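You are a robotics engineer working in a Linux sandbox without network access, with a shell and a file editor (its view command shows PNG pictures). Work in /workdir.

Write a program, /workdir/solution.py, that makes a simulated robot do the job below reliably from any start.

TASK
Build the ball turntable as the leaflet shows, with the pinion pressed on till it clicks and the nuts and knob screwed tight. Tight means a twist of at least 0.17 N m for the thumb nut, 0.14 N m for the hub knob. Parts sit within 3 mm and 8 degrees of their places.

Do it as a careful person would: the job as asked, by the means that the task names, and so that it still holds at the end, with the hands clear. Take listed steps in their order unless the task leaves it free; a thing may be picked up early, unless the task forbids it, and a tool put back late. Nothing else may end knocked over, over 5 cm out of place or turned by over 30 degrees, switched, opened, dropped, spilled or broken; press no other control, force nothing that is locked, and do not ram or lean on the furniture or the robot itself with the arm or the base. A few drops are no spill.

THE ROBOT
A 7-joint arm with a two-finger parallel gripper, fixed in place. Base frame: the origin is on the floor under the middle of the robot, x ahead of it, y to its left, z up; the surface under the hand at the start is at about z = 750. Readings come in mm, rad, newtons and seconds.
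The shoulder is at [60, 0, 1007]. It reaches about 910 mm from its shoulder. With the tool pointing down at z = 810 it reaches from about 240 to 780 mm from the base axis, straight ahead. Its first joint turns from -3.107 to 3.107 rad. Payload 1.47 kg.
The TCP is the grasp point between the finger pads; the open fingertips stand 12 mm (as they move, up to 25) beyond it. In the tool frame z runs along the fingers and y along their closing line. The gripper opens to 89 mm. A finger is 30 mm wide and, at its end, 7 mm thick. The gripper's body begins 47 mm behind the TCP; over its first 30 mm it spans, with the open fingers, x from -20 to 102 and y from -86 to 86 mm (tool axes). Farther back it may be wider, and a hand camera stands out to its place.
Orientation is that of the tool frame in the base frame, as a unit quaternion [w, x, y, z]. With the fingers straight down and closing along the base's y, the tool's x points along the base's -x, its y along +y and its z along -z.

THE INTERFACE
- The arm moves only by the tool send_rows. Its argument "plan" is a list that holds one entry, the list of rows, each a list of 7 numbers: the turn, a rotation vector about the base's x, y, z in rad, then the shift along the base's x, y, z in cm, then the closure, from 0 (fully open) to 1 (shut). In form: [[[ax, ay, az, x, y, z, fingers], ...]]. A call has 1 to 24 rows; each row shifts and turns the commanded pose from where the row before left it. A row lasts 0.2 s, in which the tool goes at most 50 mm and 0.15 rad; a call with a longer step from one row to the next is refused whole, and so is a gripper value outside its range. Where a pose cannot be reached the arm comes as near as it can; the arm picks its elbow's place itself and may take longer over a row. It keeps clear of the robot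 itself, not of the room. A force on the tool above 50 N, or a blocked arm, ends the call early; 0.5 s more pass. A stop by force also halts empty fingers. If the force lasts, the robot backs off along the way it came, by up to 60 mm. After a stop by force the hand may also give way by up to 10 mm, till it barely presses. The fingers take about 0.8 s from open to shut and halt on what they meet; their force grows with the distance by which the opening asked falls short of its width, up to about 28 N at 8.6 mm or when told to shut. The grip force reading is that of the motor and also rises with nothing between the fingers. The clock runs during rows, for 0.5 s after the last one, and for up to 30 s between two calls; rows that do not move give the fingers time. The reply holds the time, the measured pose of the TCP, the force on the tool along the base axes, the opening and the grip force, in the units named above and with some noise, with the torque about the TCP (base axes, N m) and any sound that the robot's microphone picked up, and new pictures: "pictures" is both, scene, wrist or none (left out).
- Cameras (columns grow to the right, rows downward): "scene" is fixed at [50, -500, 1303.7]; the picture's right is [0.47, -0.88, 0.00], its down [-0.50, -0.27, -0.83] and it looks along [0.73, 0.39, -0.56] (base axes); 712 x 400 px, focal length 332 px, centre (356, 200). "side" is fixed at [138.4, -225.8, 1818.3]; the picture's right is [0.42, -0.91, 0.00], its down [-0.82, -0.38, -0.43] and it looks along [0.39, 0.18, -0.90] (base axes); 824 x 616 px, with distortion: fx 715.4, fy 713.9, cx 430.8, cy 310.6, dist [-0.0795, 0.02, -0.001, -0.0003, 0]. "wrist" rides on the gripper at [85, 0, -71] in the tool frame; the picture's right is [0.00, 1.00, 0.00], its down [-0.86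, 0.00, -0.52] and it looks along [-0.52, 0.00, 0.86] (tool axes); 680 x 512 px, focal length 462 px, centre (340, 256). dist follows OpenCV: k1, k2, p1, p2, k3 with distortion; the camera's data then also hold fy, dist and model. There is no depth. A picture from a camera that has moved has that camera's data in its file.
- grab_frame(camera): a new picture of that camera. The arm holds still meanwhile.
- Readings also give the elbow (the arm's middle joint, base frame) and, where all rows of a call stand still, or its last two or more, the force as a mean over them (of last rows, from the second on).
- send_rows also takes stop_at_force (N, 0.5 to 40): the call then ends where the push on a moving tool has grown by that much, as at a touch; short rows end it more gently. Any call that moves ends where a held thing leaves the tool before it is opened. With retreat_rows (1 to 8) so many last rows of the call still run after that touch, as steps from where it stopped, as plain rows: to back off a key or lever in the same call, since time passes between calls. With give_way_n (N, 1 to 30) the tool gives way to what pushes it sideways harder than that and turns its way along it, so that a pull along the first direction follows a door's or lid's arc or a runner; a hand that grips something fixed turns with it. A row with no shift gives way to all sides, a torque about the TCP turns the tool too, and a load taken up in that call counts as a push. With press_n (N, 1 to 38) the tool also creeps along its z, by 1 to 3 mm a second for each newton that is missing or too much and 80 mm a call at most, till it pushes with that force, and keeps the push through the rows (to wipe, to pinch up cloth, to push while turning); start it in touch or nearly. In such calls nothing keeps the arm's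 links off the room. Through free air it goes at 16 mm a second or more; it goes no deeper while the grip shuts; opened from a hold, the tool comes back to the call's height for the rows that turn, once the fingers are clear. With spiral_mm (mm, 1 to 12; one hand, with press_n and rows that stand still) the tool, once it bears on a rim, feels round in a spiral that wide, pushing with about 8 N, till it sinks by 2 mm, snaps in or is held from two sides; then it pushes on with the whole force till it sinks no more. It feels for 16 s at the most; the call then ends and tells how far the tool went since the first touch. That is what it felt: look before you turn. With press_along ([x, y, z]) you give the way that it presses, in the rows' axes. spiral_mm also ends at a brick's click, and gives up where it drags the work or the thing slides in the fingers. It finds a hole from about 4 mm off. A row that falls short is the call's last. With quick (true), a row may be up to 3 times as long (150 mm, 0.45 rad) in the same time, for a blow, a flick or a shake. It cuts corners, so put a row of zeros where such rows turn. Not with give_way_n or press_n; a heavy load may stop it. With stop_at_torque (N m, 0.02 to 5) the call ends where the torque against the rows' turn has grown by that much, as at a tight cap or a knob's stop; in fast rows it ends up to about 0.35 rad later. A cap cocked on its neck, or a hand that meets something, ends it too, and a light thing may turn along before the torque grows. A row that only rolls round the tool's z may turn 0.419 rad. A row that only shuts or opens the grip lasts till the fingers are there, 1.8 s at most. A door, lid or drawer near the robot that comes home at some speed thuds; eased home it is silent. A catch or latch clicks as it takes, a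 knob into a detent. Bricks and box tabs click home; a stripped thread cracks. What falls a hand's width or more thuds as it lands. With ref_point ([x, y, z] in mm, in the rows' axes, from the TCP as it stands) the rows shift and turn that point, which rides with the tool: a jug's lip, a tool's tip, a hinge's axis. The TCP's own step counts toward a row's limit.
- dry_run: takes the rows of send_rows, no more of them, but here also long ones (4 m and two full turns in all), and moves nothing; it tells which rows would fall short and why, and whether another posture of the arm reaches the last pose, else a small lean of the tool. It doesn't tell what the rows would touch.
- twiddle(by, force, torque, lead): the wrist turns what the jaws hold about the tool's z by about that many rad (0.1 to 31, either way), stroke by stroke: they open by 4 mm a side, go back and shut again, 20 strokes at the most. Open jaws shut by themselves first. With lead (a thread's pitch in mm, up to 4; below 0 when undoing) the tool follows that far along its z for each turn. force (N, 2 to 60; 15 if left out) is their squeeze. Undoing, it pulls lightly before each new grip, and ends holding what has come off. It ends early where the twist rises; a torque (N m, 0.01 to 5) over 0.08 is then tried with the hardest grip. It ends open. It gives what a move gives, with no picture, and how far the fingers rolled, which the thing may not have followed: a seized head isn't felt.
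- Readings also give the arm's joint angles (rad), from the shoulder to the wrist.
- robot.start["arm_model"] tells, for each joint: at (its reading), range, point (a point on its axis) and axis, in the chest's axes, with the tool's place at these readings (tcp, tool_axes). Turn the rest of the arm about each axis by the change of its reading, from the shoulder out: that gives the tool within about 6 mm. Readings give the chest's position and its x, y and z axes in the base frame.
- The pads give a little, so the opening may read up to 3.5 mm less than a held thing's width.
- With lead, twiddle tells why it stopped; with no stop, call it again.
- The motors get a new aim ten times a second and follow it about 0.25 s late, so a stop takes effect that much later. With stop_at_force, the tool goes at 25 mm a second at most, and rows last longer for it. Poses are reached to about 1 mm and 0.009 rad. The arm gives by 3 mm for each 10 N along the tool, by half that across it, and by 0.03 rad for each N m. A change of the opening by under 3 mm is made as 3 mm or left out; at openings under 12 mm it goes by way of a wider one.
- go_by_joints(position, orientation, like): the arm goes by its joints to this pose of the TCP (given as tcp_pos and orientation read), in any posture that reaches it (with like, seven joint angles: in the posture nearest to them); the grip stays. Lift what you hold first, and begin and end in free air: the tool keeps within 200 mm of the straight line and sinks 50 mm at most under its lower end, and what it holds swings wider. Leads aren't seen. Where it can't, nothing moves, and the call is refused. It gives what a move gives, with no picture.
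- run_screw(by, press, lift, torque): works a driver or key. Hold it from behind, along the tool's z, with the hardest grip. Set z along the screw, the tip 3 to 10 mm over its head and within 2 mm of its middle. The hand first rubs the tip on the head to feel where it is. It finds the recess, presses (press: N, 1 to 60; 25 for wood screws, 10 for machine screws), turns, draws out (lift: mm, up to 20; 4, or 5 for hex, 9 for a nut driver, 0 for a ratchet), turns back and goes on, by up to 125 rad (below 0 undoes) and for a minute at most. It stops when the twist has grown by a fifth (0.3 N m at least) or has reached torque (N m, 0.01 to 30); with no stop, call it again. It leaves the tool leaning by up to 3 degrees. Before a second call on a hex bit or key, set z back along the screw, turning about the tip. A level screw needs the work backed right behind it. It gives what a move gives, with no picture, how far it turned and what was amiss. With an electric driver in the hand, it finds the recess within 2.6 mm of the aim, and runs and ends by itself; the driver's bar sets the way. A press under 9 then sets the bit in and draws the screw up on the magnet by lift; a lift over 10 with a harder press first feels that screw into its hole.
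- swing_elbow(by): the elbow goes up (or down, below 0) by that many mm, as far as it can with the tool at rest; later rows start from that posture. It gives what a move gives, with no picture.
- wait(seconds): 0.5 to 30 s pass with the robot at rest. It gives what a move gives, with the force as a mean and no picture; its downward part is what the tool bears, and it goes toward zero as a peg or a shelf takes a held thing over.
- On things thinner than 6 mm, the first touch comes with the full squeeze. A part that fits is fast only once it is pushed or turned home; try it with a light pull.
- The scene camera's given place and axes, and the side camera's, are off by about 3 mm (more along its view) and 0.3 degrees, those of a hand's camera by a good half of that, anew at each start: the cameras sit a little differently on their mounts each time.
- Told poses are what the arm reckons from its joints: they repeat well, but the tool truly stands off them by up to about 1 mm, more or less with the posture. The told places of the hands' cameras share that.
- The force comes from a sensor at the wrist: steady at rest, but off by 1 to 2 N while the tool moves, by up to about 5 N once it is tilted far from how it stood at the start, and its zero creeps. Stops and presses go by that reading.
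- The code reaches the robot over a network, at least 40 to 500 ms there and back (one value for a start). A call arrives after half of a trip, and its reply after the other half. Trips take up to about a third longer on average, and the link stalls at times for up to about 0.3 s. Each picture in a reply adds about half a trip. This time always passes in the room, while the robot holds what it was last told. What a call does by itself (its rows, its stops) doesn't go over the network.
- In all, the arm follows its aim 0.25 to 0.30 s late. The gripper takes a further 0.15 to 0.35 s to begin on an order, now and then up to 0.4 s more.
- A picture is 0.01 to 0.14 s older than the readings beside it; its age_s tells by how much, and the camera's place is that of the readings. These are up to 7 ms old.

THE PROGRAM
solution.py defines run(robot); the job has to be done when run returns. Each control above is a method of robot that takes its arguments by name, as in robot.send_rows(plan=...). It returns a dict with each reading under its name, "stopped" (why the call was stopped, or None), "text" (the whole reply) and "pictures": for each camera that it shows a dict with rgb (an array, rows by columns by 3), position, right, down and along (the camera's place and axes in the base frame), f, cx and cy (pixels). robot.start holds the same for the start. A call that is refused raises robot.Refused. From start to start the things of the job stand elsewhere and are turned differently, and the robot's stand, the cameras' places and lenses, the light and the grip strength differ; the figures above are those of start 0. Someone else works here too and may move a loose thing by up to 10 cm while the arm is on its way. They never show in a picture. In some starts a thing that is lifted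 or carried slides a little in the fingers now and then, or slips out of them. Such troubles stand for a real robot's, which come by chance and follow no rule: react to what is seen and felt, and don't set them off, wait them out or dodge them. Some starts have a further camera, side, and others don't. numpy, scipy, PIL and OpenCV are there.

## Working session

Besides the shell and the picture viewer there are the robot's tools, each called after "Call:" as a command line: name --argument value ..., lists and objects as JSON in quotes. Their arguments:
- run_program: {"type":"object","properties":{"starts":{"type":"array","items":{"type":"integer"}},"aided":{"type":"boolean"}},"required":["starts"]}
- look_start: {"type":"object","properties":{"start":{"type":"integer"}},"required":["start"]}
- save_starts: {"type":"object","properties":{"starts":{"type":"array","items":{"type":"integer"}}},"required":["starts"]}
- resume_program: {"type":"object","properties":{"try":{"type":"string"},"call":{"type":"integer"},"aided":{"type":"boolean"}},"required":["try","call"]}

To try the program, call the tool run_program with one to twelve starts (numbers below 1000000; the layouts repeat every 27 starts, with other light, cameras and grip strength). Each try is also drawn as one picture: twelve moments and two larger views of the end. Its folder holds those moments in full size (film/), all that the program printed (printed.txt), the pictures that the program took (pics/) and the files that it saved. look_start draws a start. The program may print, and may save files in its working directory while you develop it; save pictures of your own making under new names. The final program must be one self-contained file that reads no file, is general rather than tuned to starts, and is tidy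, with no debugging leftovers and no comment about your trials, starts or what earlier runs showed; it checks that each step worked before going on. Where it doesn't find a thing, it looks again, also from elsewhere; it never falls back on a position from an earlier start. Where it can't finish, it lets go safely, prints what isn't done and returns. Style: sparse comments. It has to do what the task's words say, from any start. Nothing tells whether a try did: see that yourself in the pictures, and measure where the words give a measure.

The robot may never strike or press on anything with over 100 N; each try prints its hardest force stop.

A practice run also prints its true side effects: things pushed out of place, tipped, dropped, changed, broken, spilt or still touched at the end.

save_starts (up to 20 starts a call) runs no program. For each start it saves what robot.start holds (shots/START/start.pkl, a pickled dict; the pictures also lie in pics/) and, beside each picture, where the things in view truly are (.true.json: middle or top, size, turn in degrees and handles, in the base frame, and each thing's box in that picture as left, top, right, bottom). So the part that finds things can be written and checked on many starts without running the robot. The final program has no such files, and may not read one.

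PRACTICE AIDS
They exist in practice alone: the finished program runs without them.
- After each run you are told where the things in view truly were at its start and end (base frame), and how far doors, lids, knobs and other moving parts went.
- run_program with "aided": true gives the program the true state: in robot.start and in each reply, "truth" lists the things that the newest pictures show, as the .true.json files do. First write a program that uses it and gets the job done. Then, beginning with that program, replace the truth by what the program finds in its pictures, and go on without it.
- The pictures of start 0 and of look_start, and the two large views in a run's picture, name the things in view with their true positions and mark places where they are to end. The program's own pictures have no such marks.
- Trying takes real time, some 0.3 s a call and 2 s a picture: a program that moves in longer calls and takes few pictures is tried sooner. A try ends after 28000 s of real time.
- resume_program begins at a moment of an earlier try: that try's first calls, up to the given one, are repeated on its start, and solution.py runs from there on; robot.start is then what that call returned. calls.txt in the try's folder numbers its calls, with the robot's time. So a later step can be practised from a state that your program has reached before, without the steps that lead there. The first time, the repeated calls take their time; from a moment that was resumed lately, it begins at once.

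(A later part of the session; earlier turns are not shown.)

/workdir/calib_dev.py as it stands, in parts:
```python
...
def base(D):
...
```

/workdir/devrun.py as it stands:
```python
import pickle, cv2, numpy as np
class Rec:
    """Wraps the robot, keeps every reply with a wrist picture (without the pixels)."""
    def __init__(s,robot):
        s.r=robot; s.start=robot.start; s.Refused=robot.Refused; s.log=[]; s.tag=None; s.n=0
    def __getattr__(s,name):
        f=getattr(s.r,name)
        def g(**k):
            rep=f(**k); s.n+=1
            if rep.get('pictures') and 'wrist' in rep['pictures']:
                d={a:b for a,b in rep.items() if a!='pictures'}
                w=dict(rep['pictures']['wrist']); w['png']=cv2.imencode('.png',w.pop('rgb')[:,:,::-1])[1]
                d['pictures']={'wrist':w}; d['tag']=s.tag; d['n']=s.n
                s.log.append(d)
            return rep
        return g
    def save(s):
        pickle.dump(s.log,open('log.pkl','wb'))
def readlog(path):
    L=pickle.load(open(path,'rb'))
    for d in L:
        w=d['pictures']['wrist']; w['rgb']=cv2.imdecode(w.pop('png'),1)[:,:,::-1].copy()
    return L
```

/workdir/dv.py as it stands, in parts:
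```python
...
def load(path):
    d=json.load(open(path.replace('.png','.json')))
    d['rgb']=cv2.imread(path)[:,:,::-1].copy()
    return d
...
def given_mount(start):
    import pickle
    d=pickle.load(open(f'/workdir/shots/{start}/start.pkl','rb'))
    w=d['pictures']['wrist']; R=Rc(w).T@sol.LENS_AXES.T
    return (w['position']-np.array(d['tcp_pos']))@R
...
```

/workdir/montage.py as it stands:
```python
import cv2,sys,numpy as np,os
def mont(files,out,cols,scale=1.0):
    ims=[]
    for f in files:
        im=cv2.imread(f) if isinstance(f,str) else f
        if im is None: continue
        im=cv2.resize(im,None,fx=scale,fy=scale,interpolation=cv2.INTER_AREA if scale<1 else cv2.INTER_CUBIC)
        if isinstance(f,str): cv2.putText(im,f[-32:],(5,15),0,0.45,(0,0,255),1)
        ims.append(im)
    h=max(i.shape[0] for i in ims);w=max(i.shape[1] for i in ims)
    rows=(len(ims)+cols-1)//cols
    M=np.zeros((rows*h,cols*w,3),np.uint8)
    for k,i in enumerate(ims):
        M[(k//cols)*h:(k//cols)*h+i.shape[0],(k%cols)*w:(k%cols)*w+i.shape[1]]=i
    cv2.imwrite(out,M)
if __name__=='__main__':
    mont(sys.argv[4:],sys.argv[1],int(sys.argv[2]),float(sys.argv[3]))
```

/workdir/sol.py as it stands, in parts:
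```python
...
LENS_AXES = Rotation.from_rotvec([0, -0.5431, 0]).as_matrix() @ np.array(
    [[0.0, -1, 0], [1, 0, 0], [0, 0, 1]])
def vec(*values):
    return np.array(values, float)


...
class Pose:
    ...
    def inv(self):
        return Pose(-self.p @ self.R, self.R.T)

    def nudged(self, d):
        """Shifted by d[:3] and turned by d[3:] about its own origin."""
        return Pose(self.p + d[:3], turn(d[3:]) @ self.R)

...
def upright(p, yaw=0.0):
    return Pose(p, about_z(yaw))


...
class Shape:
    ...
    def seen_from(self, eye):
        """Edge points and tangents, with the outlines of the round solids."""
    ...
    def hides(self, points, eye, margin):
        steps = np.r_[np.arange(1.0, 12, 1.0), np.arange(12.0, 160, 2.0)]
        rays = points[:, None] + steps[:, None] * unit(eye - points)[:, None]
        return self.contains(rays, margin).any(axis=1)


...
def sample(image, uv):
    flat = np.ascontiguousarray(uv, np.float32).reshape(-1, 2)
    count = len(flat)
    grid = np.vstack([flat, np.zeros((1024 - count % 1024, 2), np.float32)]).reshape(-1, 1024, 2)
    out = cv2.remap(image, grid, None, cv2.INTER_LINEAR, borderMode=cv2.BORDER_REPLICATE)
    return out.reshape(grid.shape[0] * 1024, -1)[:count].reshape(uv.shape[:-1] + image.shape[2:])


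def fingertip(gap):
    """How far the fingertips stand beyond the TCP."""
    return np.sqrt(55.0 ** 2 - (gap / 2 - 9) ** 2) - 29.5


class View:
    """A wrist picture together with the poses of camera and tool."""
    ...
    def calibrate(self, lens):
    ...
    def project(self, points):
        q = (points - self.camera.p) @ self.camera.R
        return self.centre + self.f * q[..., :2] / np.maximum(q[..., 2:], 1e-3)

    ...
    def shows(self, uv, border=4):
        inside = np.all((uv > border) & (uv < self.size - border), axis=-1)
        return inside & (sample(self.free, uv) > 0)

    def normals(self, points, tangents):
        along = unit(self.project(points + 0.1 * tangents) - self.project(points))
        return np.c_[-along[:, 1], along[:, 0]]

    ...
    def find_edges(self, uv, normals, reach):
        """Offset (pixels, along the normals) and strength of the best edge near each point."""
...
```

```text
truly, at the end (base frame, mm): pancake stepper middle [516.0, 356.0, 768.0], turned 150.0 degrees; double gear middle [612.0, 305.0, 765.0], turned 7.0 degrees; ball bearing middle [568.0, 215.0, 767.0], turned -90.0 degrees; big gear middle [667.0, 142.0, 774.0], turned 61.0 degrees; spacer tube middle [685.0, 280.0, 779.0], turned -90.0 degrees; spacer tube middle [685.0, 234.0, 779.0], turned -90.0 degrees; bridge plate middle [538.0, 155.0, 767.0], turned 0.0 degrees; round platter middle [640.0, -212.0, 766.0], turned -90.0 degrees; ball stand middle [695.0, -332.0, 771.0], turned -90.0 degrees; practice ball middle [463.0, 27.0, 776.0], turned -152.0 degrees; ball stand middle [627.0, -332.0, 771.0], turned -90.0 degrees; practice ball middle [397.0, -294.0, 770.0], turned 139.0 degrees; ball stand middle [570.0, -347.0, 771.0], turned -31.0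 degrees; practice ball middle [470.0, -386.0, 770.0], turned -138.0 degrees; thumb nut middle [688.0, 20.0, 762.0], turned 44.0 degrees; thumb nut middle [682.0, -25.0, 762.0], turned -90.0 degrees
[ 528.  318. 1071.] [-0.367, 0.049, 0.766, 1.904, 0.775, 0.983, -1.588]
[ 528.  164. 1075.] [-0.501, -0.086, 0.571, 1.92, 0.648, 1.26, -1.737]
[ 528.   10. 1082.] [-0.602, -0.059, 0.407, 1.82, 0.44, 1.421, -1.88]
[ 527. -142. 1091.] [-0.682, 0.073, 0.279, 1.613, 0.227, 1.51, -2.03]
[ 527. -277. 1100.] [-0.815, 0.267, 0.281, 1.335, 0.047, 1.56, -2.145]
ball bearing 1.268857754044909 None [-0.12, 0.536, 0.583, 1.876, -0.386, 0.845, -0.913]
ball stand 99.24459683025574 None [-0.532, 1.154, 0.346, 0.374, -0.312, 1.634, -1.979]
ball stand 100.00894959952335 None [-0.705, 0.656, 0.286, 1.251, -0.18, 1.258, -1.993]
ball stand 100.30009970084781 None [-0.806, 0.489, 0.283, 1.511, -0.141, 1.161, -2.068]
finger 99.41619586365186 None [-0.532, -0.862, 0.461, 2.627, 0.358, 1.335, -1.876]
real 1798135934.2498002 101.51381707191467

start 8: the program ran to its end; ended at 73 s after 28 calls; force stops 0; side effects: none; picture: runs/007_start8/film.png
truly, at the start (base frame, mm): pancake stepper middle [445.0, 525.0, 773.0], turned 121.0 degrees; double gear middle [586.0, 475.0, 765.0], turned -163.0 degrees; ball bearing middle [568.0, 415.0, 767.0], turned -90.0 degrees; big gear middle [658.0, 358.0, 774.0], turned -90.0 degrees; spacer tube middle [435.0, 240.0, 756.0], turned 86.0 degrees; spacer tube middle [685.0, 434.0, 779.0], turned -90.0 degrees; bridge plate middle [538.0, 355.0, 767.0], turned 0.0 degrees; round platter middle [666.0, -16.0, 766.0], turned -92.0 degrees; ball stand middle [735.0, -140.0, 768.0], turned 163.0 degrees; practice ball middle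 [507.0, 6.0, 776.0], turned 115.0 degrees; ball stand middle [627.0, -132.0, 771.0], turned -90.0 degrees; practice ball middle [317.0, -118.0, 770.0], turned 110.0 degrees; ball stand middle [559.0, -132.0, 771.0], turned -90.0 degrees; practice ball middle [499.0, -79.0, 776.0], turned -178.0 degrees; thumb nut middle [682.0, 230.0, 762.0], turned -90.0 degrees; thumb nut middle [682.0, 175.0, 762.0], turned -90.0 degrees
truly, at the end (base frame, mm): pancake stepper middle [445.0, 525.0, 773.0], turned 121.0 degrees; double gear middle [586.0, 475.0, 765.0], turned -163.0 degrees; ball bearing middle [568.0, 415.0, 767.0], turned -90.0 degrees; big gear middle [658.0, 358.0, 774.0], turned -90.0 degrees; spacer tube middle [435.0, 240.0, 756.0], turned 86.0 degrees; spacer tube middle [685.0, 434.0, 779.0], turned -90.0 degrees; bridge plate middle [538.0, 355.0, 767.0], turned 0.0 degrees; round platter middle [666.0, -16.0, 766.0], turned -92.0 degrees; ball stand middle [735.0, -140.0, 768.0], turned 163.0 degrees; practice ball middle [507.0, 6.0, 776.0], turned 115.0 degrees; ball stand middle [627.0, -132.0, 771.0], turned -90.0 degrees; practice ball middle [317.0, -118.0, 770.0], turned 110.0 degrees; ball stand middle [559.0, -132.0, 771.0], turned -90.0 degrees; practice ball middle [499.0, -79.0, 776.0], turned -178.0 degrees; thumb nut middle [682.0, 230.0, 762.0], turned -90.0 degrees; thumb nut middle [682.0, 175.0, 762.0], turned -90.0 degrees
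[ 528.  318. 1071.] [-0.426, 0.054, 0.829, 1.899, 0.759, 0.984, -1.578]
[ 528.  164. 1075.] [-0.562, -0.087, 0.628, 1.918, 0.654, 1.264, -1.737]
survey 1.024948851508989 None [-0.66, -0.061, 0.461, 1.819, 0.442, 1.424, -1.888]
[ 528.   10. 1082.] [-0.66, -0.061, 0.461, 1.819, 0.442, 1.424, -1.888]
[ 527. -142. 1091.] [-0.735, 0.07, 0.335, 1.62, 0.223, 1.504, -2.03]
[ 527. -277. 1100.] [-0.874, 0.278, 0.354, 1.328, 0.028, 1.566, -2.133]
spacer tube 79.94254186601772 None [0.606, 1.318, 0.522, 0.372, -0.503, 1.496, -0.782]
ball bearing 80.61271611848838 None [0.346, 0.798, 0.6, 1.515, -0.504, 0.988, -0.483]
big gear 80.00568729784155 None [0.257, 0.862, 0.571, 1.314, -0.476, 1.101, -0.688]
bridge plate 80.32396902544097 None [0.211, 0.602, 0.621, 1.843, -0.457, 0.841, -0.51]
spacer tube 80.97684854327193 None [-0.051, -0.002, 0.782, 2.461, 0.002, 0.682, -0.84]
thumb nut 79.75092475952864 None [0.005, 0.674, 0.553, 1.587, -0.4, 0.998, -0.888]
practice ball 80.95937252721265 None [-0.408, -0.103, 0.51, 2.562, 0.082, 0.672, -1.536]
round platter 80.20629651093482 None [-0.398, 0.408, 0.457, 1.953, -0.237, 0.833, -1.381]
ball stand 80.53583053523447 None [-0.559, 0.344, 0.367, 2.089, -0.18, 0.738, -1.648]
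ball stand 80.46676332499031 None [-0.62, 0.15, 0.382, 2.351, -0.091, 0.653, -1.74]
finger 79.93322212947506 None [-0.251, -1.047, 0.466, 3.044, 0.445, 1.134, -1.773]
real 1798135934.679844 100.3327488899231

start 9: the program ran to its end; ended at 66 s after 29 calls; force stops 0; side effects: none; picture: runs/007_start9/film.png
truly, at the start (base frame, mm): pancake stepper middle [511.0, 241.0, 773.0], turned 108.0 degrees; double gear middle [602.0, 175.0, 765.0], turned -90.0 degrees; ball bearing middle [568.0, 115.0, 767.0], turned -90.0 degrees; big gear middle [658.0, 58.0, 774.0], turned -90.0 degrees; spacer tube middle [496.0, 20.0, 779.0], turned 170.0 degrees; spacer tube middle [460.0, 18.0, 779.0], turned -66.0 degrees; bridge plate middle [538.0, 55.0, 767.0], turned 0.0 degrees; round platter middle [640.0, -312.0, 766.0], turned -90.0 degrees; ball stand middle [690.0, -479.0, 769.0], turned -97.0 degrees; practice ball middle [492.0, -270.0, 777.0], turned -90.0 degrees; ball stand middle [627.0, -432.0, 771.0], turned -90.0 degrees; practice ball middle [333.0, -429.0, 770.0], turned 167.0 degrees; ball stand middle [540.0, -440.0, 771.0], turned -48.0 degrees; practice ball middle [410.0, -356.0, 770.0], turned 81.0 degrees; thumb nut middle [682.0, -70.0, 762.0], turned -90.0 degrees; thumb nut middle [682.0, -114.0, 762.0], turned 114.0 degrees
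truly, at the end (base frame, mm): pancake stepper middle [511.0, 241.0, 773.0], turned 108.0 degrees; double gear middle [602.0, 175.0, 765.0], turned -90.0 degrees; ball bearing middle [568.0, 115.0, 767.0], turned -90.0 degrees; big gear middle [658.0, 58.0, 774.0], turned -90.0 degrees; spacer tube middle [496.0, 20.0, 779.0], turned 170.0 degrees; spacer tube middle [460.0, 18.0, 779.0], turned -66.0 degrees; bridge plate middle [538.0, 55.0, 767.0], turned 0.0 degrees; round platter middle [640.0, -312.0, 766.0], turned -90.0 degrees; ball stand middle [690.0, -479.0, 769.0], turned -97.0 degrees; practice ball middle [492.0, -270.0, 777.0], turned -90.0 degrees; ball stand middle [627.0, -432.0, 771.0], turned -90.0 degrees; practice ball middle [333.0, -429.0, 770.0], turned 167.0 degrees; ball stand middle [540.0, -440.0, 771.0], turned -48.0 degrees; practice ball middle [410.0, -356.0, 770.0], turned 81.0 degrees; thumb nut middle [682.0, -70.0, 762.0], turned -90.0 degrees; thumb nut middle [682.0, -114.0, 762.0], turned 114.0 degrees
[ 528.  318. 1071.] [-0.068, 0.038, 0.457, 1.901, 0.789, 0.995, -1.595]
[ 528.  164. 1075.] [-0.208, -0.077, 0.29, 1.927, 0.63, 1.243, -1.723]
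[ 528.   10. 1082.] [-0.323, -0.051, 0.138, 1.815, 0.421, 1.419, -1.869]
[ 527. -142. 1091.] [-0.428, 0.065, 0.012, 1.62, 0.246, 1.506, -2.042]
[ 527. -277. 1100.] [-0.527, 0.257, -0.077, 1.337, 0.14, 1.566, -2.21]
ball bearing 1.0295630140986802 None [-0.019, 0.382, 0.255, 2.023, -0.136, 0.756, -1.253]
ball stand 100.67224046379417 None [-0.642, 1.101, 0.056, 0.452, -0.051, 1.588, -2.189]
ball stand 100.40169321281394 None [-0.761, 0.625, 0.061, 1.276, -0.038, 1.241, -2.271]
ball stand 146.58431021088168 None [-0.686, 1.093, 0.038, 0.421, -0.037, 1.625, -2.241]
finger 519.8919983996676 None [-0.686, 1.087, 0.04, 0.417, -0.037, 1.637, -2.241]
real 1798135973.5084949 96.41367650032043

start 12: the program ran to its end; ended at 72 s after 29 calls; force stops 0; side effects: none; picture: runs/007_start12/film.png
truly, at the start (base frame, mm): pancake stepper middle [511.0, 363.0, 774.0], turned -87.0 degrees; double gear middle [593.0, 413.0, 765.0], turned -113.0 degrees; ball bearing middle [568.0, 315.0, 767.0], turned -90.0 degrees; big gear middle [658.0, 258.0, 774.0], turned -90.0 degrees; spacer tube middle [685.0, 380.0, 779.0], turned -90.0 degrees; spacer tube middle [685.0, 334.0, 779.0], turned -90.0 degrees; bridge plate middle [538.0, 255.0, 767.0], turned 0.0 degrees; round platter middle [618.0, -106.0, 766.0], turned 86.0 degrees; ball stand middle [722.0, -257.0, 770.0], turned 99.0 degrees; practice ball middle [459.0, 42.0, 776.0], turned -76.0 degrees; ball stand middle [627.0, -232.0, 771.0], turned -90.0 degrees; practice ball middle [353.0, -144.0, 770.0], turned -81.0 degrees; ball stand middle [555.0, -211.0, 771.0], turned -77.0 degrees; practice ball middle [482.0, -178.0, 776.0], turned 52.0 degrees; thumb nut middle [681.0, 184.0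, 762.0], turned 163.0 degrees; thumb nut middle [684.0, 134.0, 762.0], turned 49.0 degrees
truly, at the end (base frame, mm): pancake stepper middle [511.0, 363.0, 774.0], turned -87.0 degrees; double gear middle [593.0, 413.0, 765.0], turned -113.0 degrees; ball bearing middle [568.0, 315.0, 767.0], turned -90.0 degrees; big gear middle [658.0, 258.0, 774.0], turned -90.0 degrees; spacer tube middle [685.0, 380.0, 779.0], turned -90.0 degrees; spacer tube middle [685.0, 334.0, 779.0], turned -90.0 degrees; bridge plate middle [538.0, 255.0, 767.0], turned 0.0 degrees; round platter middle [618.0, -106.0, 766.0], turned 86.0 degrees; ball stand middle [722.0, -257.0, 770.0], turned 99.0 degrees; practice ball middle [459.0, 42.0, 776.0], turned -76.0 degrees; ball stand middle [627.0, -232.0, 771.0], turned -90.0 degrees; practice ball middle [353.0, -144.0, 770.0], turned -81.0 degrees; ball stand middle [555.0, -211.0, 771.0], turned -77.0 degrees; practice ball middle [482.0, -178.0, 776.0], turned 52.0 degrees; thumb nut middle [681.0, 184.0, 762.0], turned 163.0 degrees; thumb nut middle [684.0, 134.0, 762.0], turned 49.0 degrees
[ 528.  318. 1071.] [-0.176, 0.042, 0.569, 1.901, 0.78, 0.991, -1.592]
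[ 528.  164. 1075.] [-0.312, -0.075, 0.391, 1.922, 0.635, 1.251, -1.728]
[ 528.   10. 1082.] [-0.424, -0.054, 0.236, 1.817, 0.426, 1.421, -1.871]
[ 527. -142. 1091.] [-0.52, 0.07, 0.108, 1.614, 0.237, 1.511, -2.039]
[ 527. -277. 1100.] [-0.696, 0.26, 0.133, 1.333, 0.086, 1.562, -2.176]
base 1.1224972160322129 None [0.065, 0.243, 0.026, 1.941, -0.007, 0.958, 1.662]
base 1.360147050873536 None [0.037, 0.194, 0.12, 2.009, -0.028, 0.939, 0.958]
spacer tube 23.922792479140067 None [0.494, 1.234, 0.344, 0.438, -0.325, 1.494, -0.93]
pancake stepper 24.53446555358401 None [0.394, 0.476, 0.363, 1.787, -0.209, 0.918, -0.721]
spacer tube 24.198553675788126 None [0.372, 0.962, 0.284, 0.935, -0.243, 1.272, -0.96]
ball bearing 24.640819791557274 None [0.3, 0.56, 0.332, 1.724, -0.223, 0.895, -0.845]
big gear 23.855607307297795 None [0.213, 0.7, 0.297, 1.419, -0.218, 1.054, -1.019]
bridge plate 23.956836185105946 None [0.192, 0.393, 0.349, 1.986, -0.183, 0.792, -0.925]
thumb nut 24.063249988312013 None [0.099, 0.663, 0.281, 1.438, -0.197, 1.066, -1.152]
practice ball 24.433788081261532 None [-0.113, -0.133, 0.241, 2.517, 0.045, 0.756, -1.478]
round platter 23.824567152416392 None [-0.243, 0.372, 0.065, 1.873, -0.031, 0.899, -1.735]
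ball stand 23.80021008310641 None [-0.396, 0.314, -0.012, 2.021, 0.005, 0.808, -1.983]
ball stand 24.240668307618932 None [-0.389, 0.536, -0.003, 1.677, 0.002, 0.93, -1.963]
ball stand 24.051195396487053 None [-0.377, 0.922, 0.009, 1.009, -0.007, 1.211, -1.939]
finger 23.877604569973094 None [-0.133, -0.731, 0.166, 2.876, 0.129, 0.995, -1.651]
real 1798135976.2661328 100.64670872688293

start 17: the program ran to its end; ended at 59 s after 26 calls; force stops 0; side effects: none; picture: runs/007_start17/film.png
truly, at the start (base frame, mm): pancake stepper middle [414.0, 244.0, 768.0], turned 17.0 degrees; double gear middle [652.0, 375.0, 765.0], turned -90.0 degrees; ball bearing middle [618.0, 315.0, 767.0], turned -90.0 degrees; big gear middle [708.0, 258.0, 774.0], turned -90.0 degrees; spacer tube middle [743.0, 370.0, 779.0], turned 28.0 degrees; spacer tube middle [553.0, 113.0, 779.0], turned 0.0 degrees; bridge plate middle [588.0, 255.0, 767.0], turned 0.0 degrees; round platter middle [709.0, -111.0, 766.0], turned -163.0 degrees; ball stand middle [755.0, -247.0, 771.0], turned 176.0 degrees; practice ball middle [508.0, -81.0, 776.0], turned -65.0 degrees; ball stand middle [670.0, -254.0, 771.0], turned -94.0 degrees; practice ball middle [467.0, -223.0, 770.0], turned 178.0 degrees; ball stand middle [577.0, -91.0, 771.0], turned 146.0 degrees; practice ball middle [598.0, -141.0, 776.0], turned 122.0 degrees; thumb nut middle [732.0, 130.0, 762.0], turned -90.0 degrees; thumb nut middle [732.0, 75.0, 762.0], turned -90.0 degrees
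truly, at the end (base frame, mm): pancake stepper middle [414.0, 244.0, 768.0], turned 17.0 degrees; double gear middle [565.0, 344.0, 765.0], turned -99.0 degrees; ball bearing middle [618.0, 315.0, 767.0], turned -90.0 degrees; big gear middle [708.0, 258.0, 774.0], turned -90.0 degrees; spacer tube middle [743.0, 370.0, 779.0], turned 28.0 degrees; spacer tube middle [553.0, 113.0, 779.0], turned 0.0 degrees; bridge plate middle [588.0, 255.0, 767.0], turned 0.0 degrees; round platter middle [709.0, -111.0, 766.0], turned -163.0 degrees; ball stand middle [755.0, -247.0, 771.0], turned 176.0 degrees; practice ball middle [508.0, -81.0, 776.0], turned -65.0 degrees; ball stand middle [670.0, -254.0, 771.0], turned -94.0 degrees; practice ball middle [467.0, -223.0, 770.0], turned 178.0 degrees; ball stand middle [577.0, -91.0, 771.0], turned 146.0 degrees; practice ball middle [598.0, -141.0, 776.0], turned 122.0 degrees; thumb nut middle [732.0, 130.0, 762.0], turned -90.0 degrees; thumb nut middle [732.0, 75.0, 762.0], turned -90.0 degrees
[ 528.  318. 1071.] [-0.024, 0.04, 0.414, 1.899, 0.792, 0.997, -1.604]
[ 528.  164. 1075.] [-0.164, -0.075, 0.248, 1.925, 0.623, 1.243, -1.714]
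[ 528.   10. 1082.] [-0.283, -0.056, 0.098, 1.82, 0.421, 1.414, -1.868]
[ 527. -142. 1091.] [-0.389, 0.068, -0.026, 1.616, 0.243, 1.511, -2.042]
[ 527. -277. 1100.] [-0.497, 0.26, -0.117, 1.333, 0.15, 1.569, -2.215]
round platter 1.0816653826391747 None [-0.183, 0.771, 0.023, 1.262, -0.019, 1.107, -1.73]
finger 1.067707825203163 None [-0.134, -0.607, 0.14, 2.843, 0.098, 0.902, -1.649]
real 1798135935.0170603 86.08799982070923

start 20: the program ran to its end; ended at 58 s after 25 calls; force stops 0; side effects: none; picture: runs/007_start20/film.png
truly, at the start (base frame, mm): pancake stepper middle [561.0, 303.0, 771.0], turned 0.0 degrees; double gear middle [667.0, 242.0, 765.0], turned -114.0 degrees; ball bearing middle [618.0, 165.0, 767.0], turned -90.0 degrees; big gear middle [708.0, 108.0, 774.0], turned -90.0 degrees; spacer tube middle [735.0, 230.0, 779.0], turned -90.0 degrees; spacer tube middle [735.0, 184.0, 779.0], turned -90.0 degrees; bridge plate middle [588.0, 105.0, 767.0], turned 0.0 degrees; round platter middle [661.0, -275.0, 766.0], turned 83.0 degrees; ball stand middle [769.0, -380.0, 771.0], turned 100.0 degrees; practice ball middle [518.0, -198.0, 776.0], turned 34.0 degrees; ball stand middle [677.0, -382.0, 771.0], turned -90.0 degrees; practice ball middle [409.0, -326.0, 770.0], turned 179.0 degrees; ball stand middle [609.0, -382.0, 771.0], turned -90.0 degrees; practice ball middle [538.0, -326.0, 776.0], turned 52.0 degrees; thumb nut middle [729.0, -2.0, 762.0], turned -21.0 degrees; thumb nut middle [732.0, -75.0, 762.0], turned -90.0 degrees
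truly, at the end (base frame, mm): pancake stepper middle [561.0, 303.0, 771.0], turned 0.0 degrees; double gear middle [667.0, 242.0, 765.0], turned -114.0 degrees; ball bearing middle [618.0, 165.0, 767.0], turned -90.0 degrees; big gear middle [708.0, 108.0, 774.0], turned -90.0 degrees; spacer tube middle [735.0, 230.0, 779.0], turned -90.0 degrees; spacer tube middle [735.0, 184.0, 779.0], turned -90.0 degrees; bridge plate middle [588.0, 105.0, 767.0], turned 0.0 degrees; round platter middle [661.0, -275.0, 766.0], turned 83.0 degrees; ball stand middle [769.0, -380.0, 771.0], turned 100.0 degrees; practice ball middle [518.0, -198.0, 776.0], turned 34.0 degrees; ball stand middle [677.0, -382.0, 771.0], turned -90.0 degrees; practice ball middle [409.0, -326.0, 770.0], turned 179.0 degrees; ball stand middle [609.0, -382.0, 771.0], turned -90.0 degrees; practice ball middle [538.0, -326.0, 776.0], turned 52.0 degrees; thumb nut middle [729.0, -2.0, 762.0], turned -21.0 degrees; thumb nut middle [732.0, -75.0, 762.0], turned -90.0 degrees
[ 528.  318. 1071.] [0.012, 0.037, 0.377, 1.902, 0.794, 0.993, -1.599]
[ 528.  164. 1075.] [-0.129, -0.073, 0.216, 1.923, 0.62, 1.241, -1.712]
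[ 528.   10. 1082.] [-0.248, -0.054, 0.066, 1.822, 0.415, 1.41, -1.864]
[ 527. -142. 1091.] [-0.358, 0.065, -0.059, 1.621, 0.248, 1.506, -2.042]
[ 527. -277. 1100.] [-0.471, 0.262, -0.148, 1.332, 0.159, 1.571, -2.22]
ball bearing 1.039230484541333 None [0.131, 0.557, 0.182, 1.74, -0.126, 0.859, -1.203]
ball stand 35.351096164051256 None [-0.534, 1.251, -0.026, 0.368, 0.021, 1.522, -2.117]
ball stand 35.082189213331574 None [-0.562, 0.759, -0.045, 1.243, 0.033, 1.14, -2.182]
finger 35.03740857997347 None [-0.182, -0.689, 0.223, 2.782, 0.162, 1.044, -1.662]
real 1798136012.6410248 79.6444149017334

start 21: the program ran to its end; ended at 74 s after 26 calls; force stops 0; side effects: none; picture: runs/007_start21/film.png
truly, at the start (base frame, mm): pancake stepper middle [492.0, 331.0, 772.0], turned -45.0 degrees; double gear middle [635.0, 396.0, 765.0], turned -62.0 degrees; ball bearing middle [618.0, 315.0, 767.0], turned -90.0 degrees; big gear middle [705.0, 240.0, 774.0], turned 9.0 degrees; spacer tube middle [735.0, 380.0, 779.0], turned -90.0 degrees; spacer tube middle [533.0, 153.0, 779.0], turned -31.0 degrees; bridge plate middle [588.0, 255.0, 767.0], turned 0.0 degrees; round platter middle [690.0, -112.0, 766.0], turned -90.0 degrees; ball stand middle [779.0, -254.0, 769.0], turned -8.0 degrees; practice ball middle [517.0, -47.0, 776.0], turned 64.0 degrees; ball stand middle [677.0, -232.0, 771.0], turned -90.0 degrees; practice ball middle [435.0, -142.0, 770.0], turned -24.0 degrees; ball stand middle [573.0, -213.0, 771.0], turned 21.0 degrees; practice ball middle [441.0, -281.0, 770.0], turned -115.0 degrees; thumb nut middle [732.0, 114.0, 762.0], turned -65.0 degrees; thumb nut middle [739.0, 57.0, 762.0], turned -85.0 degrees
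truly, at the end (base frame, mm): pancake stepper middle [492.0, 331.0, 772.0], turned -45.0 degrees; double gear middle [635.0, 396.0, 765.0], turned -62.0 degrees; ball bearing middle [618.0, 315.0, 767.0], turned -90.0 degrees; big gear middle [705.0, 240.0, 774.0], turned 9.0 degrees; spacer tube middle [735.0, 380.0, 779.0], turned -90.0 degrees; spacer tube middle [533.0, 153.0, 779.0], turned -31.0 degrees; bridge plate middle [588.0, 255.0, 767.0], turned 0.0 degrees; round platter middle [690.0, -112.0, 766.0], turned -90.0 degrees; ball stand middle [779.0, -254.0, 769.0], turned -8.0 degrees; practice ball middle [517.0, -47.0, 776.0], turned 64.0 degrees; ball stand middle [677.0, -232.0, 771.0], turned -90.0 degrees; practice ball middle [435.0, -142.0, 770.0], turned -24.0 degrees; ball stand middle [573.0, -213.0, 771.0], turned 21.0 degrees; practice ball middle [441.0, -281.0, 770.0], turned -115.0 degrees; thumb nut middle [732.0, 114.0, 762.0], turned -65.0 degrees; thumb nut middle [739.0, 57.0, 762.0], turned -85.0 degrees
[ 528.  318. 1071.] [0.03, 0.04, 0.358, 1.897, 0.796, 1.0, -1.602]
[ 528.  164. 1075.] [-0.11, -0.073, 0.199, 1.925, 0.62, 1.239, -1.712]
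survey 1.1576862768235432 None [-0.232, -0.052, 0.049, 1.817, 0.417, 1.415, -1.866]
[ 528.   10. 1082.] [-0.232, -0.052, 0.049, 1.817, 0.417, 1.415, -1.866]
[ 527. -142. 1091.] [-0.344, 0.065, -0.075, 1.62, 0.248, 1.508, -2.049]
[ 527. -277. 1100.] [-0.459, 0.262, -0.164, 1.332, 0.161, 1.571, -2.224]
ball stand 1.232882800593799 None [-0.333, 0.443, -0.063, 1.861, 0.033, 0.841, -1.986]
ball stand 1.1575836902790133 None [-0.33, 0.796, -0.04, 1.278, 0.031, 1.07, -1.946]
finger 1.4352700094407325 None [-0.105, -0.604, 0.115, 2.843, 0.082, 0.904, -1.632]
real 1798135934.2272918 100.6692807674408

start 24: the program ran to its end; ended at 64 s after 29 calls; force stops 0; side effects: none; picture: runs/007_start24/film.png
truly, at the start (base frame, mm): pancake stepper middle [473.0, 253.0, 772.0], turned 34.0 degrees; double gear middle [602.0, 175.0, 765.0], turned -90.0 degrees; ball bearing middle [568.0, 115.0, 767.0], turned -90.0 degrees; big gear middle [658.0, 58.0, 774.0], turned -90.0 degrees; spacer tube middle [685.0, 180.0, 779.0], turned -90.0 degrees; spacer tube middle [685.0, 134.0, 779.0], turned -90.0 degrees; bridge plate middle [538.0, 55.0, 767.0], turned 0.0 degrees; round platter middle [640.0, -312.0, 766.0], turned -90.0 degrees; ball stand middle [705.0, -450.0, 771.0], turned 90.0 degrees; practice ball middle [459.0, -63.0, 776.0], turned -165.0 degrees; ball stand middle [526.0, -365.0, 771.0], turned -174.0 degrees; practice ball middle [411.0, -436.0, 770.0], turned -148.0 degrees; ball stand middle [568.0, -431.0, 771.0], turned 57.0 degrees; practice ball middle [567.0, -510.0, 770.0], turned 83.0 degrees; thumb nut middle [682.0, -70.0, 762.0], turned -90.0 degrees; thumb nut middle [682.0, -125.0, 762.0], turned -90.0 degrees
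truly, at the end (base frame, mm): pancake stepper middle [473.0, 253.0, 772.0], turned 34.0 degrees; double gear middle [602.0, 175.0, 765.0], turned -90.0 degrees; ball bearing middle [568.0, 115.0, 767.0], turned -90.0 degrees; big gear middle [658.0, 58.0, 774.0], turned -90.0 degrees; spacer tube middle [685.0, 180.0, 779.0], turned -90.0 degrees; spacer tube middle [685.0, 134.0, 779.0], turned -90.0 degrees; bridge plate middle [538.0, 55.0, 767.0], turned 0.0 degrees; round platter middle [640.0, -312.0, 766.0], turned -90.0 degrees; ball stand middle [705.0, -450.0, 771.0], turned 90.0 degrees; practice ball middle [459.0, -63.0, 776.0], turned -165.0 degrees; ball stand middle [526.0, -365.0, 771.0], turned -174.0 degrees; practice ball middle [411.0, -436.0, 770.0], turned -148.0 degrees; ball stand middle [620.0, -408.0, 771.0], turned 56.0 degrees; practice ball middle [567.0, -510.0, 770.0], turned 83.0 degrees; thumb nut middle [682.0, -70.0, 762.0], turned -90.0 degrees; thumb nut middle [682.0, -125.0, 762.0], turned -90.0 degrees
[ 528.  318. 1071.] [-0.108, 0.037, 0.501, 1.904, 0.787, 0.99, -1.595]
[ 528.  164. 1075.] [-0.248, -0.079, 0.328, 1.929, 0.635, 1.243, -1.726]
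[ 528.   10. 1082.] [-0.361, -0.052, 0.175, 1.817, 0.424, 1.419, -1.873]
[ 527. -142. 1091.] [-0.463, 0.07, 0.049, 1.613, 0.243, 1.515, -2.042]
[ 527. -277. 1100.] [-0.559, 0.265, -0.042, 1.325, 0.133, 1.574, -2.206]
ball stand 77.66910582722062 None [-0.668, 1.244, 0.061, 0.426, -0.058, 1.471, -2.217]
finger 531.0402432961178 None [-0.667, 1.206, 0.042, 0.461, -0.038, 1.468, -2.22]
real 1798136014.211474 90.03572511672974

start 26: the program ran to its end; ended at 69 s after 29 calls; force stops 0; side effects: none; picture: runs/007_start26/film.png
truly, at the start (base frame, mm): pancake stepper middle [470.0, 407.0, 774.0], turned -116.0 degrees; double gear middle [566.0, 414.0, 765.0], turned 165.0 degrees; ball bearing middle [568.0, 315.0, 767.0], turned -90.0 degrees; big gear middle [658.0, 258.0, 774.0], turned -90.0 degrees; spacer tube middle [685.0, 380.0, 779.0], turned -90.0 degrees; spacer tube middle [685.0, 334.0, 779.0], turned -90.0 degrees; bridge plate middle [538.0, 255.0, 767.0], turned 0.0 degrees; round platter middle [640.0, -112.0, 766.0], turned -90.0 degrees; ball stand middle [708.0, -275.0, 769.0], turned -133.0 degrees; practice ball middle [480.0, 28.0, 776.0], turned -42.0 degrees; ball stand middle [620.0, -253.0, 771.0], turned 118.0 degrees; practice ball middle [325.0, -122.0, 770.0], turned 9.0 degrees; ball stand middle [528.0, -187.0, 771.0], turned -170.0 degrees; practice ball middle [465.0, -248.0, 776.0], turned -37.0 degrees; thumb nut middle [684.0, 187.0, 762.0], turned 69.0 degrees; thumb nut middle [682.0, 75.0, 762.0], turned -90.0 degrees
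truly, at the end (base frame, mm): pancake stepper middle [470.0, 407.0, 774.0], turned -116.0 degrees; double gear middle [566.0, 414.0, 765.0], turned 165.0 degrees; ball bearing middle [568.0, 315.0, 767.0], turned -90.0 degrees; big gear middle [658.0, 258.0, 774.0], turned -90.0 degrees; spacer tube middle [685.0, 380.0, 779.0], turned -90.0 degrees; spacer tube middle [685.0, 334.0, 779.0], turned -90.0 degrees; bridge plate middle [538.0, 255.0, 767.0], turned 0.0 degrees; round platter middle [640.0, -112.0, 766.0], turned -90.0 degrees; ball stand middle [708.0, -275.0, 769.0], turned -133.0 degrees; practice ball middle [480.0, 28.0, 776.0], turned -42.0 degrees; ball stand middle [620.0, -253.0, 771.0], turned 118.0 degrees; practice ball middle [325.0, -122.0, 770.0], turned 9.0 degrees; ball stand middle [528.0, -187.0, 771.0], turned -170.0 degrees; practice ball middle [465.0, -248.0, 776.0], turned -37.0 degrees; thumb nut middle [684.0, 187.0, 762.0], turned 69.0 degrees; thumb nut middle [682.0, 75.0, 762.0], turned -90.0 degrees
[ 528.  318. 1071.] [-0.045, 0.04, 0.436, 1.899, 0.784, 0.995, -1.599]
[ 528.  164. 1075.] [-0.185, -0.075, 0.269, 1.925, 0.627, 1.241, -1.719]
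[ 528.   10. 1082.] [-0.304, -0.056, 0.117, 1.822, 0.422, 1.414, -1.869]
[ 527. -142. 1091.] [-0.41, 0.072, -0.009, 1.611, 0.246, 1.517, -2.046]
survey 1.032890353358221 None [-0.511, 0.26, -0.096, 1.33, 0.143, 1.569, -2.211]
[ 527. -277. 1100.] [-0.511, 0.26, -0.096, 1.33, 0.143, 1.569, -2.211]
base 1.6401219466857058 None [0.089, 0.257, 0.058, 1.922, -0.016, 0.965, 0.154]
base 1.0630145812734728 None [0.182, 0.194, -0.03, 2.005, 0.003, 0.944, 0.932]
pancake stepper 1.02469507659596 None [0.436, 0.539, 0.405, 1.742, -0.258, 0.915, -0.625]
spacer tube 27.972307734614947 None [0.522, 1.274, 0.271, 0.325, -0.26, 1.553, -0.967]
spacer tube 28.176940926935224 None [0.398, 0.935, 0.22, 0.946, -0.187, 1.274, -0.99]
ball bearing 28.192374855623594 None [0.353, 0.531, 0.264, 1.728, -0.173, 0.904, -0.885]
big gear 27.40857530044195 None [0.255, 0.675, 0.23, 1.421, -0.168, 1.063, -1.054]
bridge plate 27.62915127179985 None [0.25, 0.365, 0.281, 1.99, -0.14, 0.805, -0.963]
thumb nut 27.670561974777453 None [0.145, 0.656, 0.218, 1.417, -0.152, 1.084, -1.183]
practice ball 28.06813139487554 None [-0.079, -0.086, 0.154, 2.442, 0.017, 0.784, -1.51]
round platter 27.93009129952859 None [-0.206, 0.429, 0.016, 1.759, -0.009, 0.949, -1.759]
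ball stand 28.1684220360318 None [-0.339, 0.202, -0.054, 2.152, 0.016, 0.785, -1.976]
ball stand 27.62064445301737 None [-0.387, 0.538, -0.056, 1.651, 0.035, 0.951, -2.03]
ball stand 27.690612127578543 None [-0.387, 0.888, -0.038, 1.045, 0.031, 1.206, -1.997]
finger 27.863416875896576 None [-0.099, -0.747, 0.11, 2.861, 0.087, 1.023, -1.637]
real 1798135971.8682013 98.4328019618988
```

```bash
cd /workdir; ls runs/007_start0; cat >> dv.py <<'E'
from devrun import readlog
import glob
def logs(pat):
    return {int(p.split('_start')[1].split('/')[0]):readlog(p) for p in sorted(glob.glob(f'/workdir/runs/{pat}/log.pkl')+glob.glob(f'/workdir/runs/{pat}/*/log.pkl'))}
def mkview(d,lens=None):
    v=sol.View(d,lens or sol.Pose([85,0,-71],sol.LENS_AXES)); v.raw=d['pictures']['wrist']['rgb']; v.d=d; return v
def ortho(v,z,x0,x1,y0,y1,res):
    X,Y=np.meshgrid(np.arange(x0,x1,res),np.arange(y0,y1,res),indexing='ij')
    uv=v.project(np.stack([X,Y,X*0+z],-1)); return sol.sample(v.rgb,uv),v.shows(uv)
E
python3 - <<'E'
from dv import *
L=logs('007_start2[14]')
ims=[d['pictures']['wrist']['rgb'][:,:,::-1] for s in (21,24) for d in L[s] if d['tag']=='survey']
mont(ims,'pics/m1.png',5,0.58)
E
```

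```text
calls.txt
film
film.png
log.pkl
pics
printed.txt
solution.py
```

View /workdir/pics/m1.png

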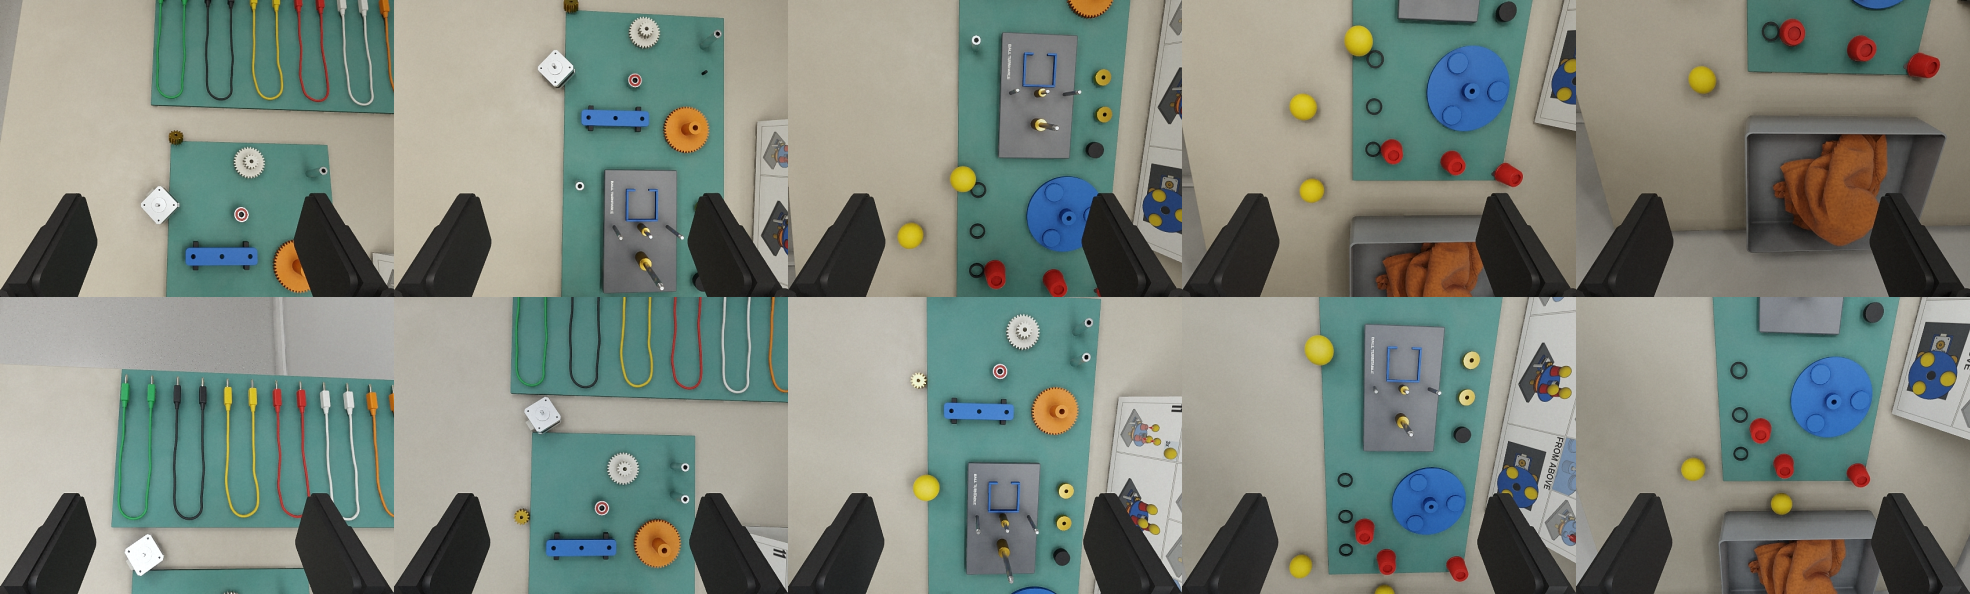

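```bash
cd /workdir; cat > calib2.py <<'E'
from calib_dev import *
from scipy.sparse import lil_matrix
L=logs('007_start*')
D=dict(px=57.3,py0=-101,py1=88.3,cx=24.8,cy0=10.2,cy1=59.7,wall=2.85,ch=7.7,gapx=10.8,sx=42.4,rs=2.8,zs=57.5,ri=2.9,zi=53,rsi=5.85,zsi=27.9,my=-47,rm=3.85,zm=99,rsm=8.85,zsm=28.4)
free=[k for k in D if k not in('zs','zi','zm')]
starts=sorted(L); views=[];pose0=[]
for k,s in enumerate(starts):
    import json
    br=[t for t in json.load(open(f'shots/{s}/pics/000_side.true.json'))['things'] if t['name']=='bridge plate'][0]['centre']
    pose0.append(vec(br[0]+42,br[1]-169,766))
    for d in L[s]:
        if d['tag'] in('base','survey'):
            v=mkview(d); c=v.project(pose0[-1]+(0,-10,0))
            if d['tag']=='base' or (90<c[1]<400): views.append((k,v))
ns=len(starts); nf=len(free)
x=np.zeros(nf+ns*10+3*len(views)); x[:nf]=[D[k] for k in free]
L0=Pose([85,0,-71],LENS_AXES); sc=vec(1,1,1,.001,.001,.001)
def un(x):
    d=dict(D);d.update(zip(free,x[:nf])); return d,x[nf:nf+10*ns].reshape(ns,10),x[nf+10*ns:].reshape(-1,3)
def setv(i,o,e,mask=False):
    k,v=views[i]; lens=L0.nudged(o[:6]*sc)
    if mask: v.calibrate(lens)
    else: v.camera=v.tool@lens; v.eye=v.camera.p
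    return v,upright(pose0[k]+o[6:9]+e,o[9]*.001)
for it,reach in enumerate((10,7,5,4,3,2,2,1.5,1.5,1.5)):
    d,o,e=un(x); sh=base(d); shs=[]
    for j in range(nf):
        dd=dict(d); dd[free[j]]+=.001; shs.append(base(dd))
    H=np.zeros((len(x),len(x))); g=np.zeros(len(x)); med=[]
    for i,(k,_) in enumerate(views):
        v,po=setv(i,o[k],e[i],True); eye=po.inv()(v.eye)
        P,T=sh.seen_from(eye); keep=v.shows(v.project(po(P)))&~sh.hides(P,eye,-.25)
        P=P[keep]; uv=v.project(po(P)); n=v.normals(po(P),T[keep]@po.R.T); off,gr=v.find_edges(uv,n,reach)
        J=[((v.project(po(s.seen_from(eye)[0][keep]))-uv)*n).sum(1)/.001*(it>2) for s in shs]
        for j in range(13):
            q=np.r_[o[k],e[i]]; q[j]+=.001; v,p2=setv(i,q[:10],q[10:]); J.append(((v.project(p2(P))-uv)*n).sum(1)/.001)
        J=np.array(J).T; w=np.clip((gr-3)/15,0,1)/(1+(off/max(.4,reach/3))**2)
        idx=np.r_[0:nf,nf+10*k:nf+10*k+10,nf+10*ns+3*i:nf+10*ns+3*i+3]
        H[np.ix_(idx,idx)]+=J.T@(J*w[:,None]); g[idx]+=J.T@(w*off); med.append(np.median(abs(off)))
    pr=np.r_[np.full(nf,1e-3),np.tile(1/vec(1.5,1.5,1.5,3,3,3,20,20,20,50)**2,ns),np.full(3*len(views),1/.2**2)]*1.5**2
    x0=x.copy(); x0[:nf]=0
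    x+=np.linalg.solve(H+np.diag(pr),g-pr*x0); print(reach,np.mean(med).round(3),end='; ')
d,o,e=un(x); np.set_printoptions(suppress=True,linewidth=200)
print({k:round(float(v),2) for k,v in d.items()})
for k,s in enumerate(starts): print(s,o[k].round(2),(given_mount(s)-L0.p).round(1))
print(o.mean(0).round(2),o.std(0).round(2),e.std(0))
pickle.dump({s:L0.nudged(o[k,:6]*sc) for k,s in enumerate(starts)},open('lens.pkl','wb'))
E
time python3 calib2.py
```

```text
10 1.997; 7 0.789; 5 0.416; 4 0.291; 3 0.234; 2 0.217; 2 0.209; 1.5 0.207; 1.5 0.206; 1.5 0.205; {'px': 56.64, 'py0': -99.97, 'py1': 87.18, 'cx': 24.45, 'cy0': 10.09, 'cy1': 58.97, 'wall': 2.76, 'ch': 7.41, 'gapx': 10.76, 'sx': 41.94, 'rs': 2.81, 'zs': 57.5, 'ri': 2.86, 'zi': 53.0, 'rsi': 5.8, 'zsi': 27.26, 'my': -46.4, 'rm': 3.82, 'zm': 99.0, 'rsm': 8.79, 'zsm': 28.03}
0 [-1.24 -0.16 -1.36 -0.93  0.7   3.44 -0.62  0.65  3.95 -2.15] [ 0.  -0.4 -0.1]
2 [-0.35 -1.91  0.74  0.98 -1.79 -2.43 -0.32  0.19  2.08  2.98] [-0.4  0.9  0.4]
3 [ 0.41 -0.97 -3.07 -1.58  0.33 -0.85 -0.26  0.67  1.34  2.55] [-0.9  0.4  0. ]
5 [-1.76 -0.58  0.59 -0.85  3.44 -0.7   0.35  0.38  1.45  0.17] [-0.9  0.5 -0.2]
8 [ 2.63 -1.38 -1.24  4.23  0.51 -3.23 -0.2   0.18  1.14  0.09] [-1.2  0.5 -0.1]
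9 [-0.36 -0.26  0.75  0.55 -1.14  0.14  0.29  0.45  1.89  0.46] [-0.9  0.5 -0.2]
12 [ 1.02  0.46  0.02  1.38  0.04 -0.59  0.04  0.83  0.34  0.87] [ 0.7  1.  -0.2]
17 [ 0.53  0.41 -1.12 -0.36  0.64 -0.29  0.19  0.96  1.38 -0.07] [0.8 0.3 0.1]
20 [-0.93 -2.23 -0.29  1.38 -0.99 -2.18  0.82  1.14  2.17 -0.46] [-0.9 -0.2 -0.2]
21 [ 0.58  0.6  -1.64 -2.5  -1.49 -0.03 -0.36  1.11  2.36 -0.31] [-0.9 -0.8  0.3]
24 [ 0.48  0.8  -0.71  0.83 -0.68  2.22  0.26  1.64  3.52  0.59] [-0.5 -0.5 -0.1]
26 [ 0.43  0.31 -1.51 -1.49  1.78 -0.31  0.24  0.39  2.6  -0.86] [0.7 1.1 0.2]
[ 0.12 -0.41 -0.74  0.14  0.11 -0.4   0.04  0.72  2.02  0.32] [1.11 0.97 1.1  1.74 1.42 1.77 0.38 0.42 0.97 1.33] [0.09926352 0.10037173 0.06028085]
real	0m14.240s
user	0m13.743s
sys	0m0.620s
```

```bash
cd /workdir; python3 - <<'E'
from dv import *
from sol import *
import pickle
L=logs('007_start17'); lens=pickle.load(open('lens.pkl','rb'))
ims=[]
for k,d in enumerate([d for d in L[17] if d['tag']=='finger']):
    if k==1: continue
    v=mkview(d,lens[17]); im=(255*(v.raw/255.)**.5).astype(np.uint8)[280:,:,::-1].copy()
    x0=0 if k==0 else 170
    im=cv2.resize(im[:,x0:x0+340],None,fx=2,fy=2,interpolation=cv2.INTER_CUBIC)
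    g=v.gap/2; tip=fingertip(v.gap)
    for x in (-15,15):
        for y in (g,g+7):
            for z in (tip,tip-37):
                u=v.project(v.tool([x,-y,z])); cv2.circle(im,(int((u[0]-x0+.5)*2),int((u[1]-280+.5)*2)),3,(0,0,255) if x>0 else (255,0,0),-1)
    ims.append(im); print(v.gap)
mont(ims,'pics/m1.png',3,0.9)
E
```

```text
88.8
23.9
12.0
```

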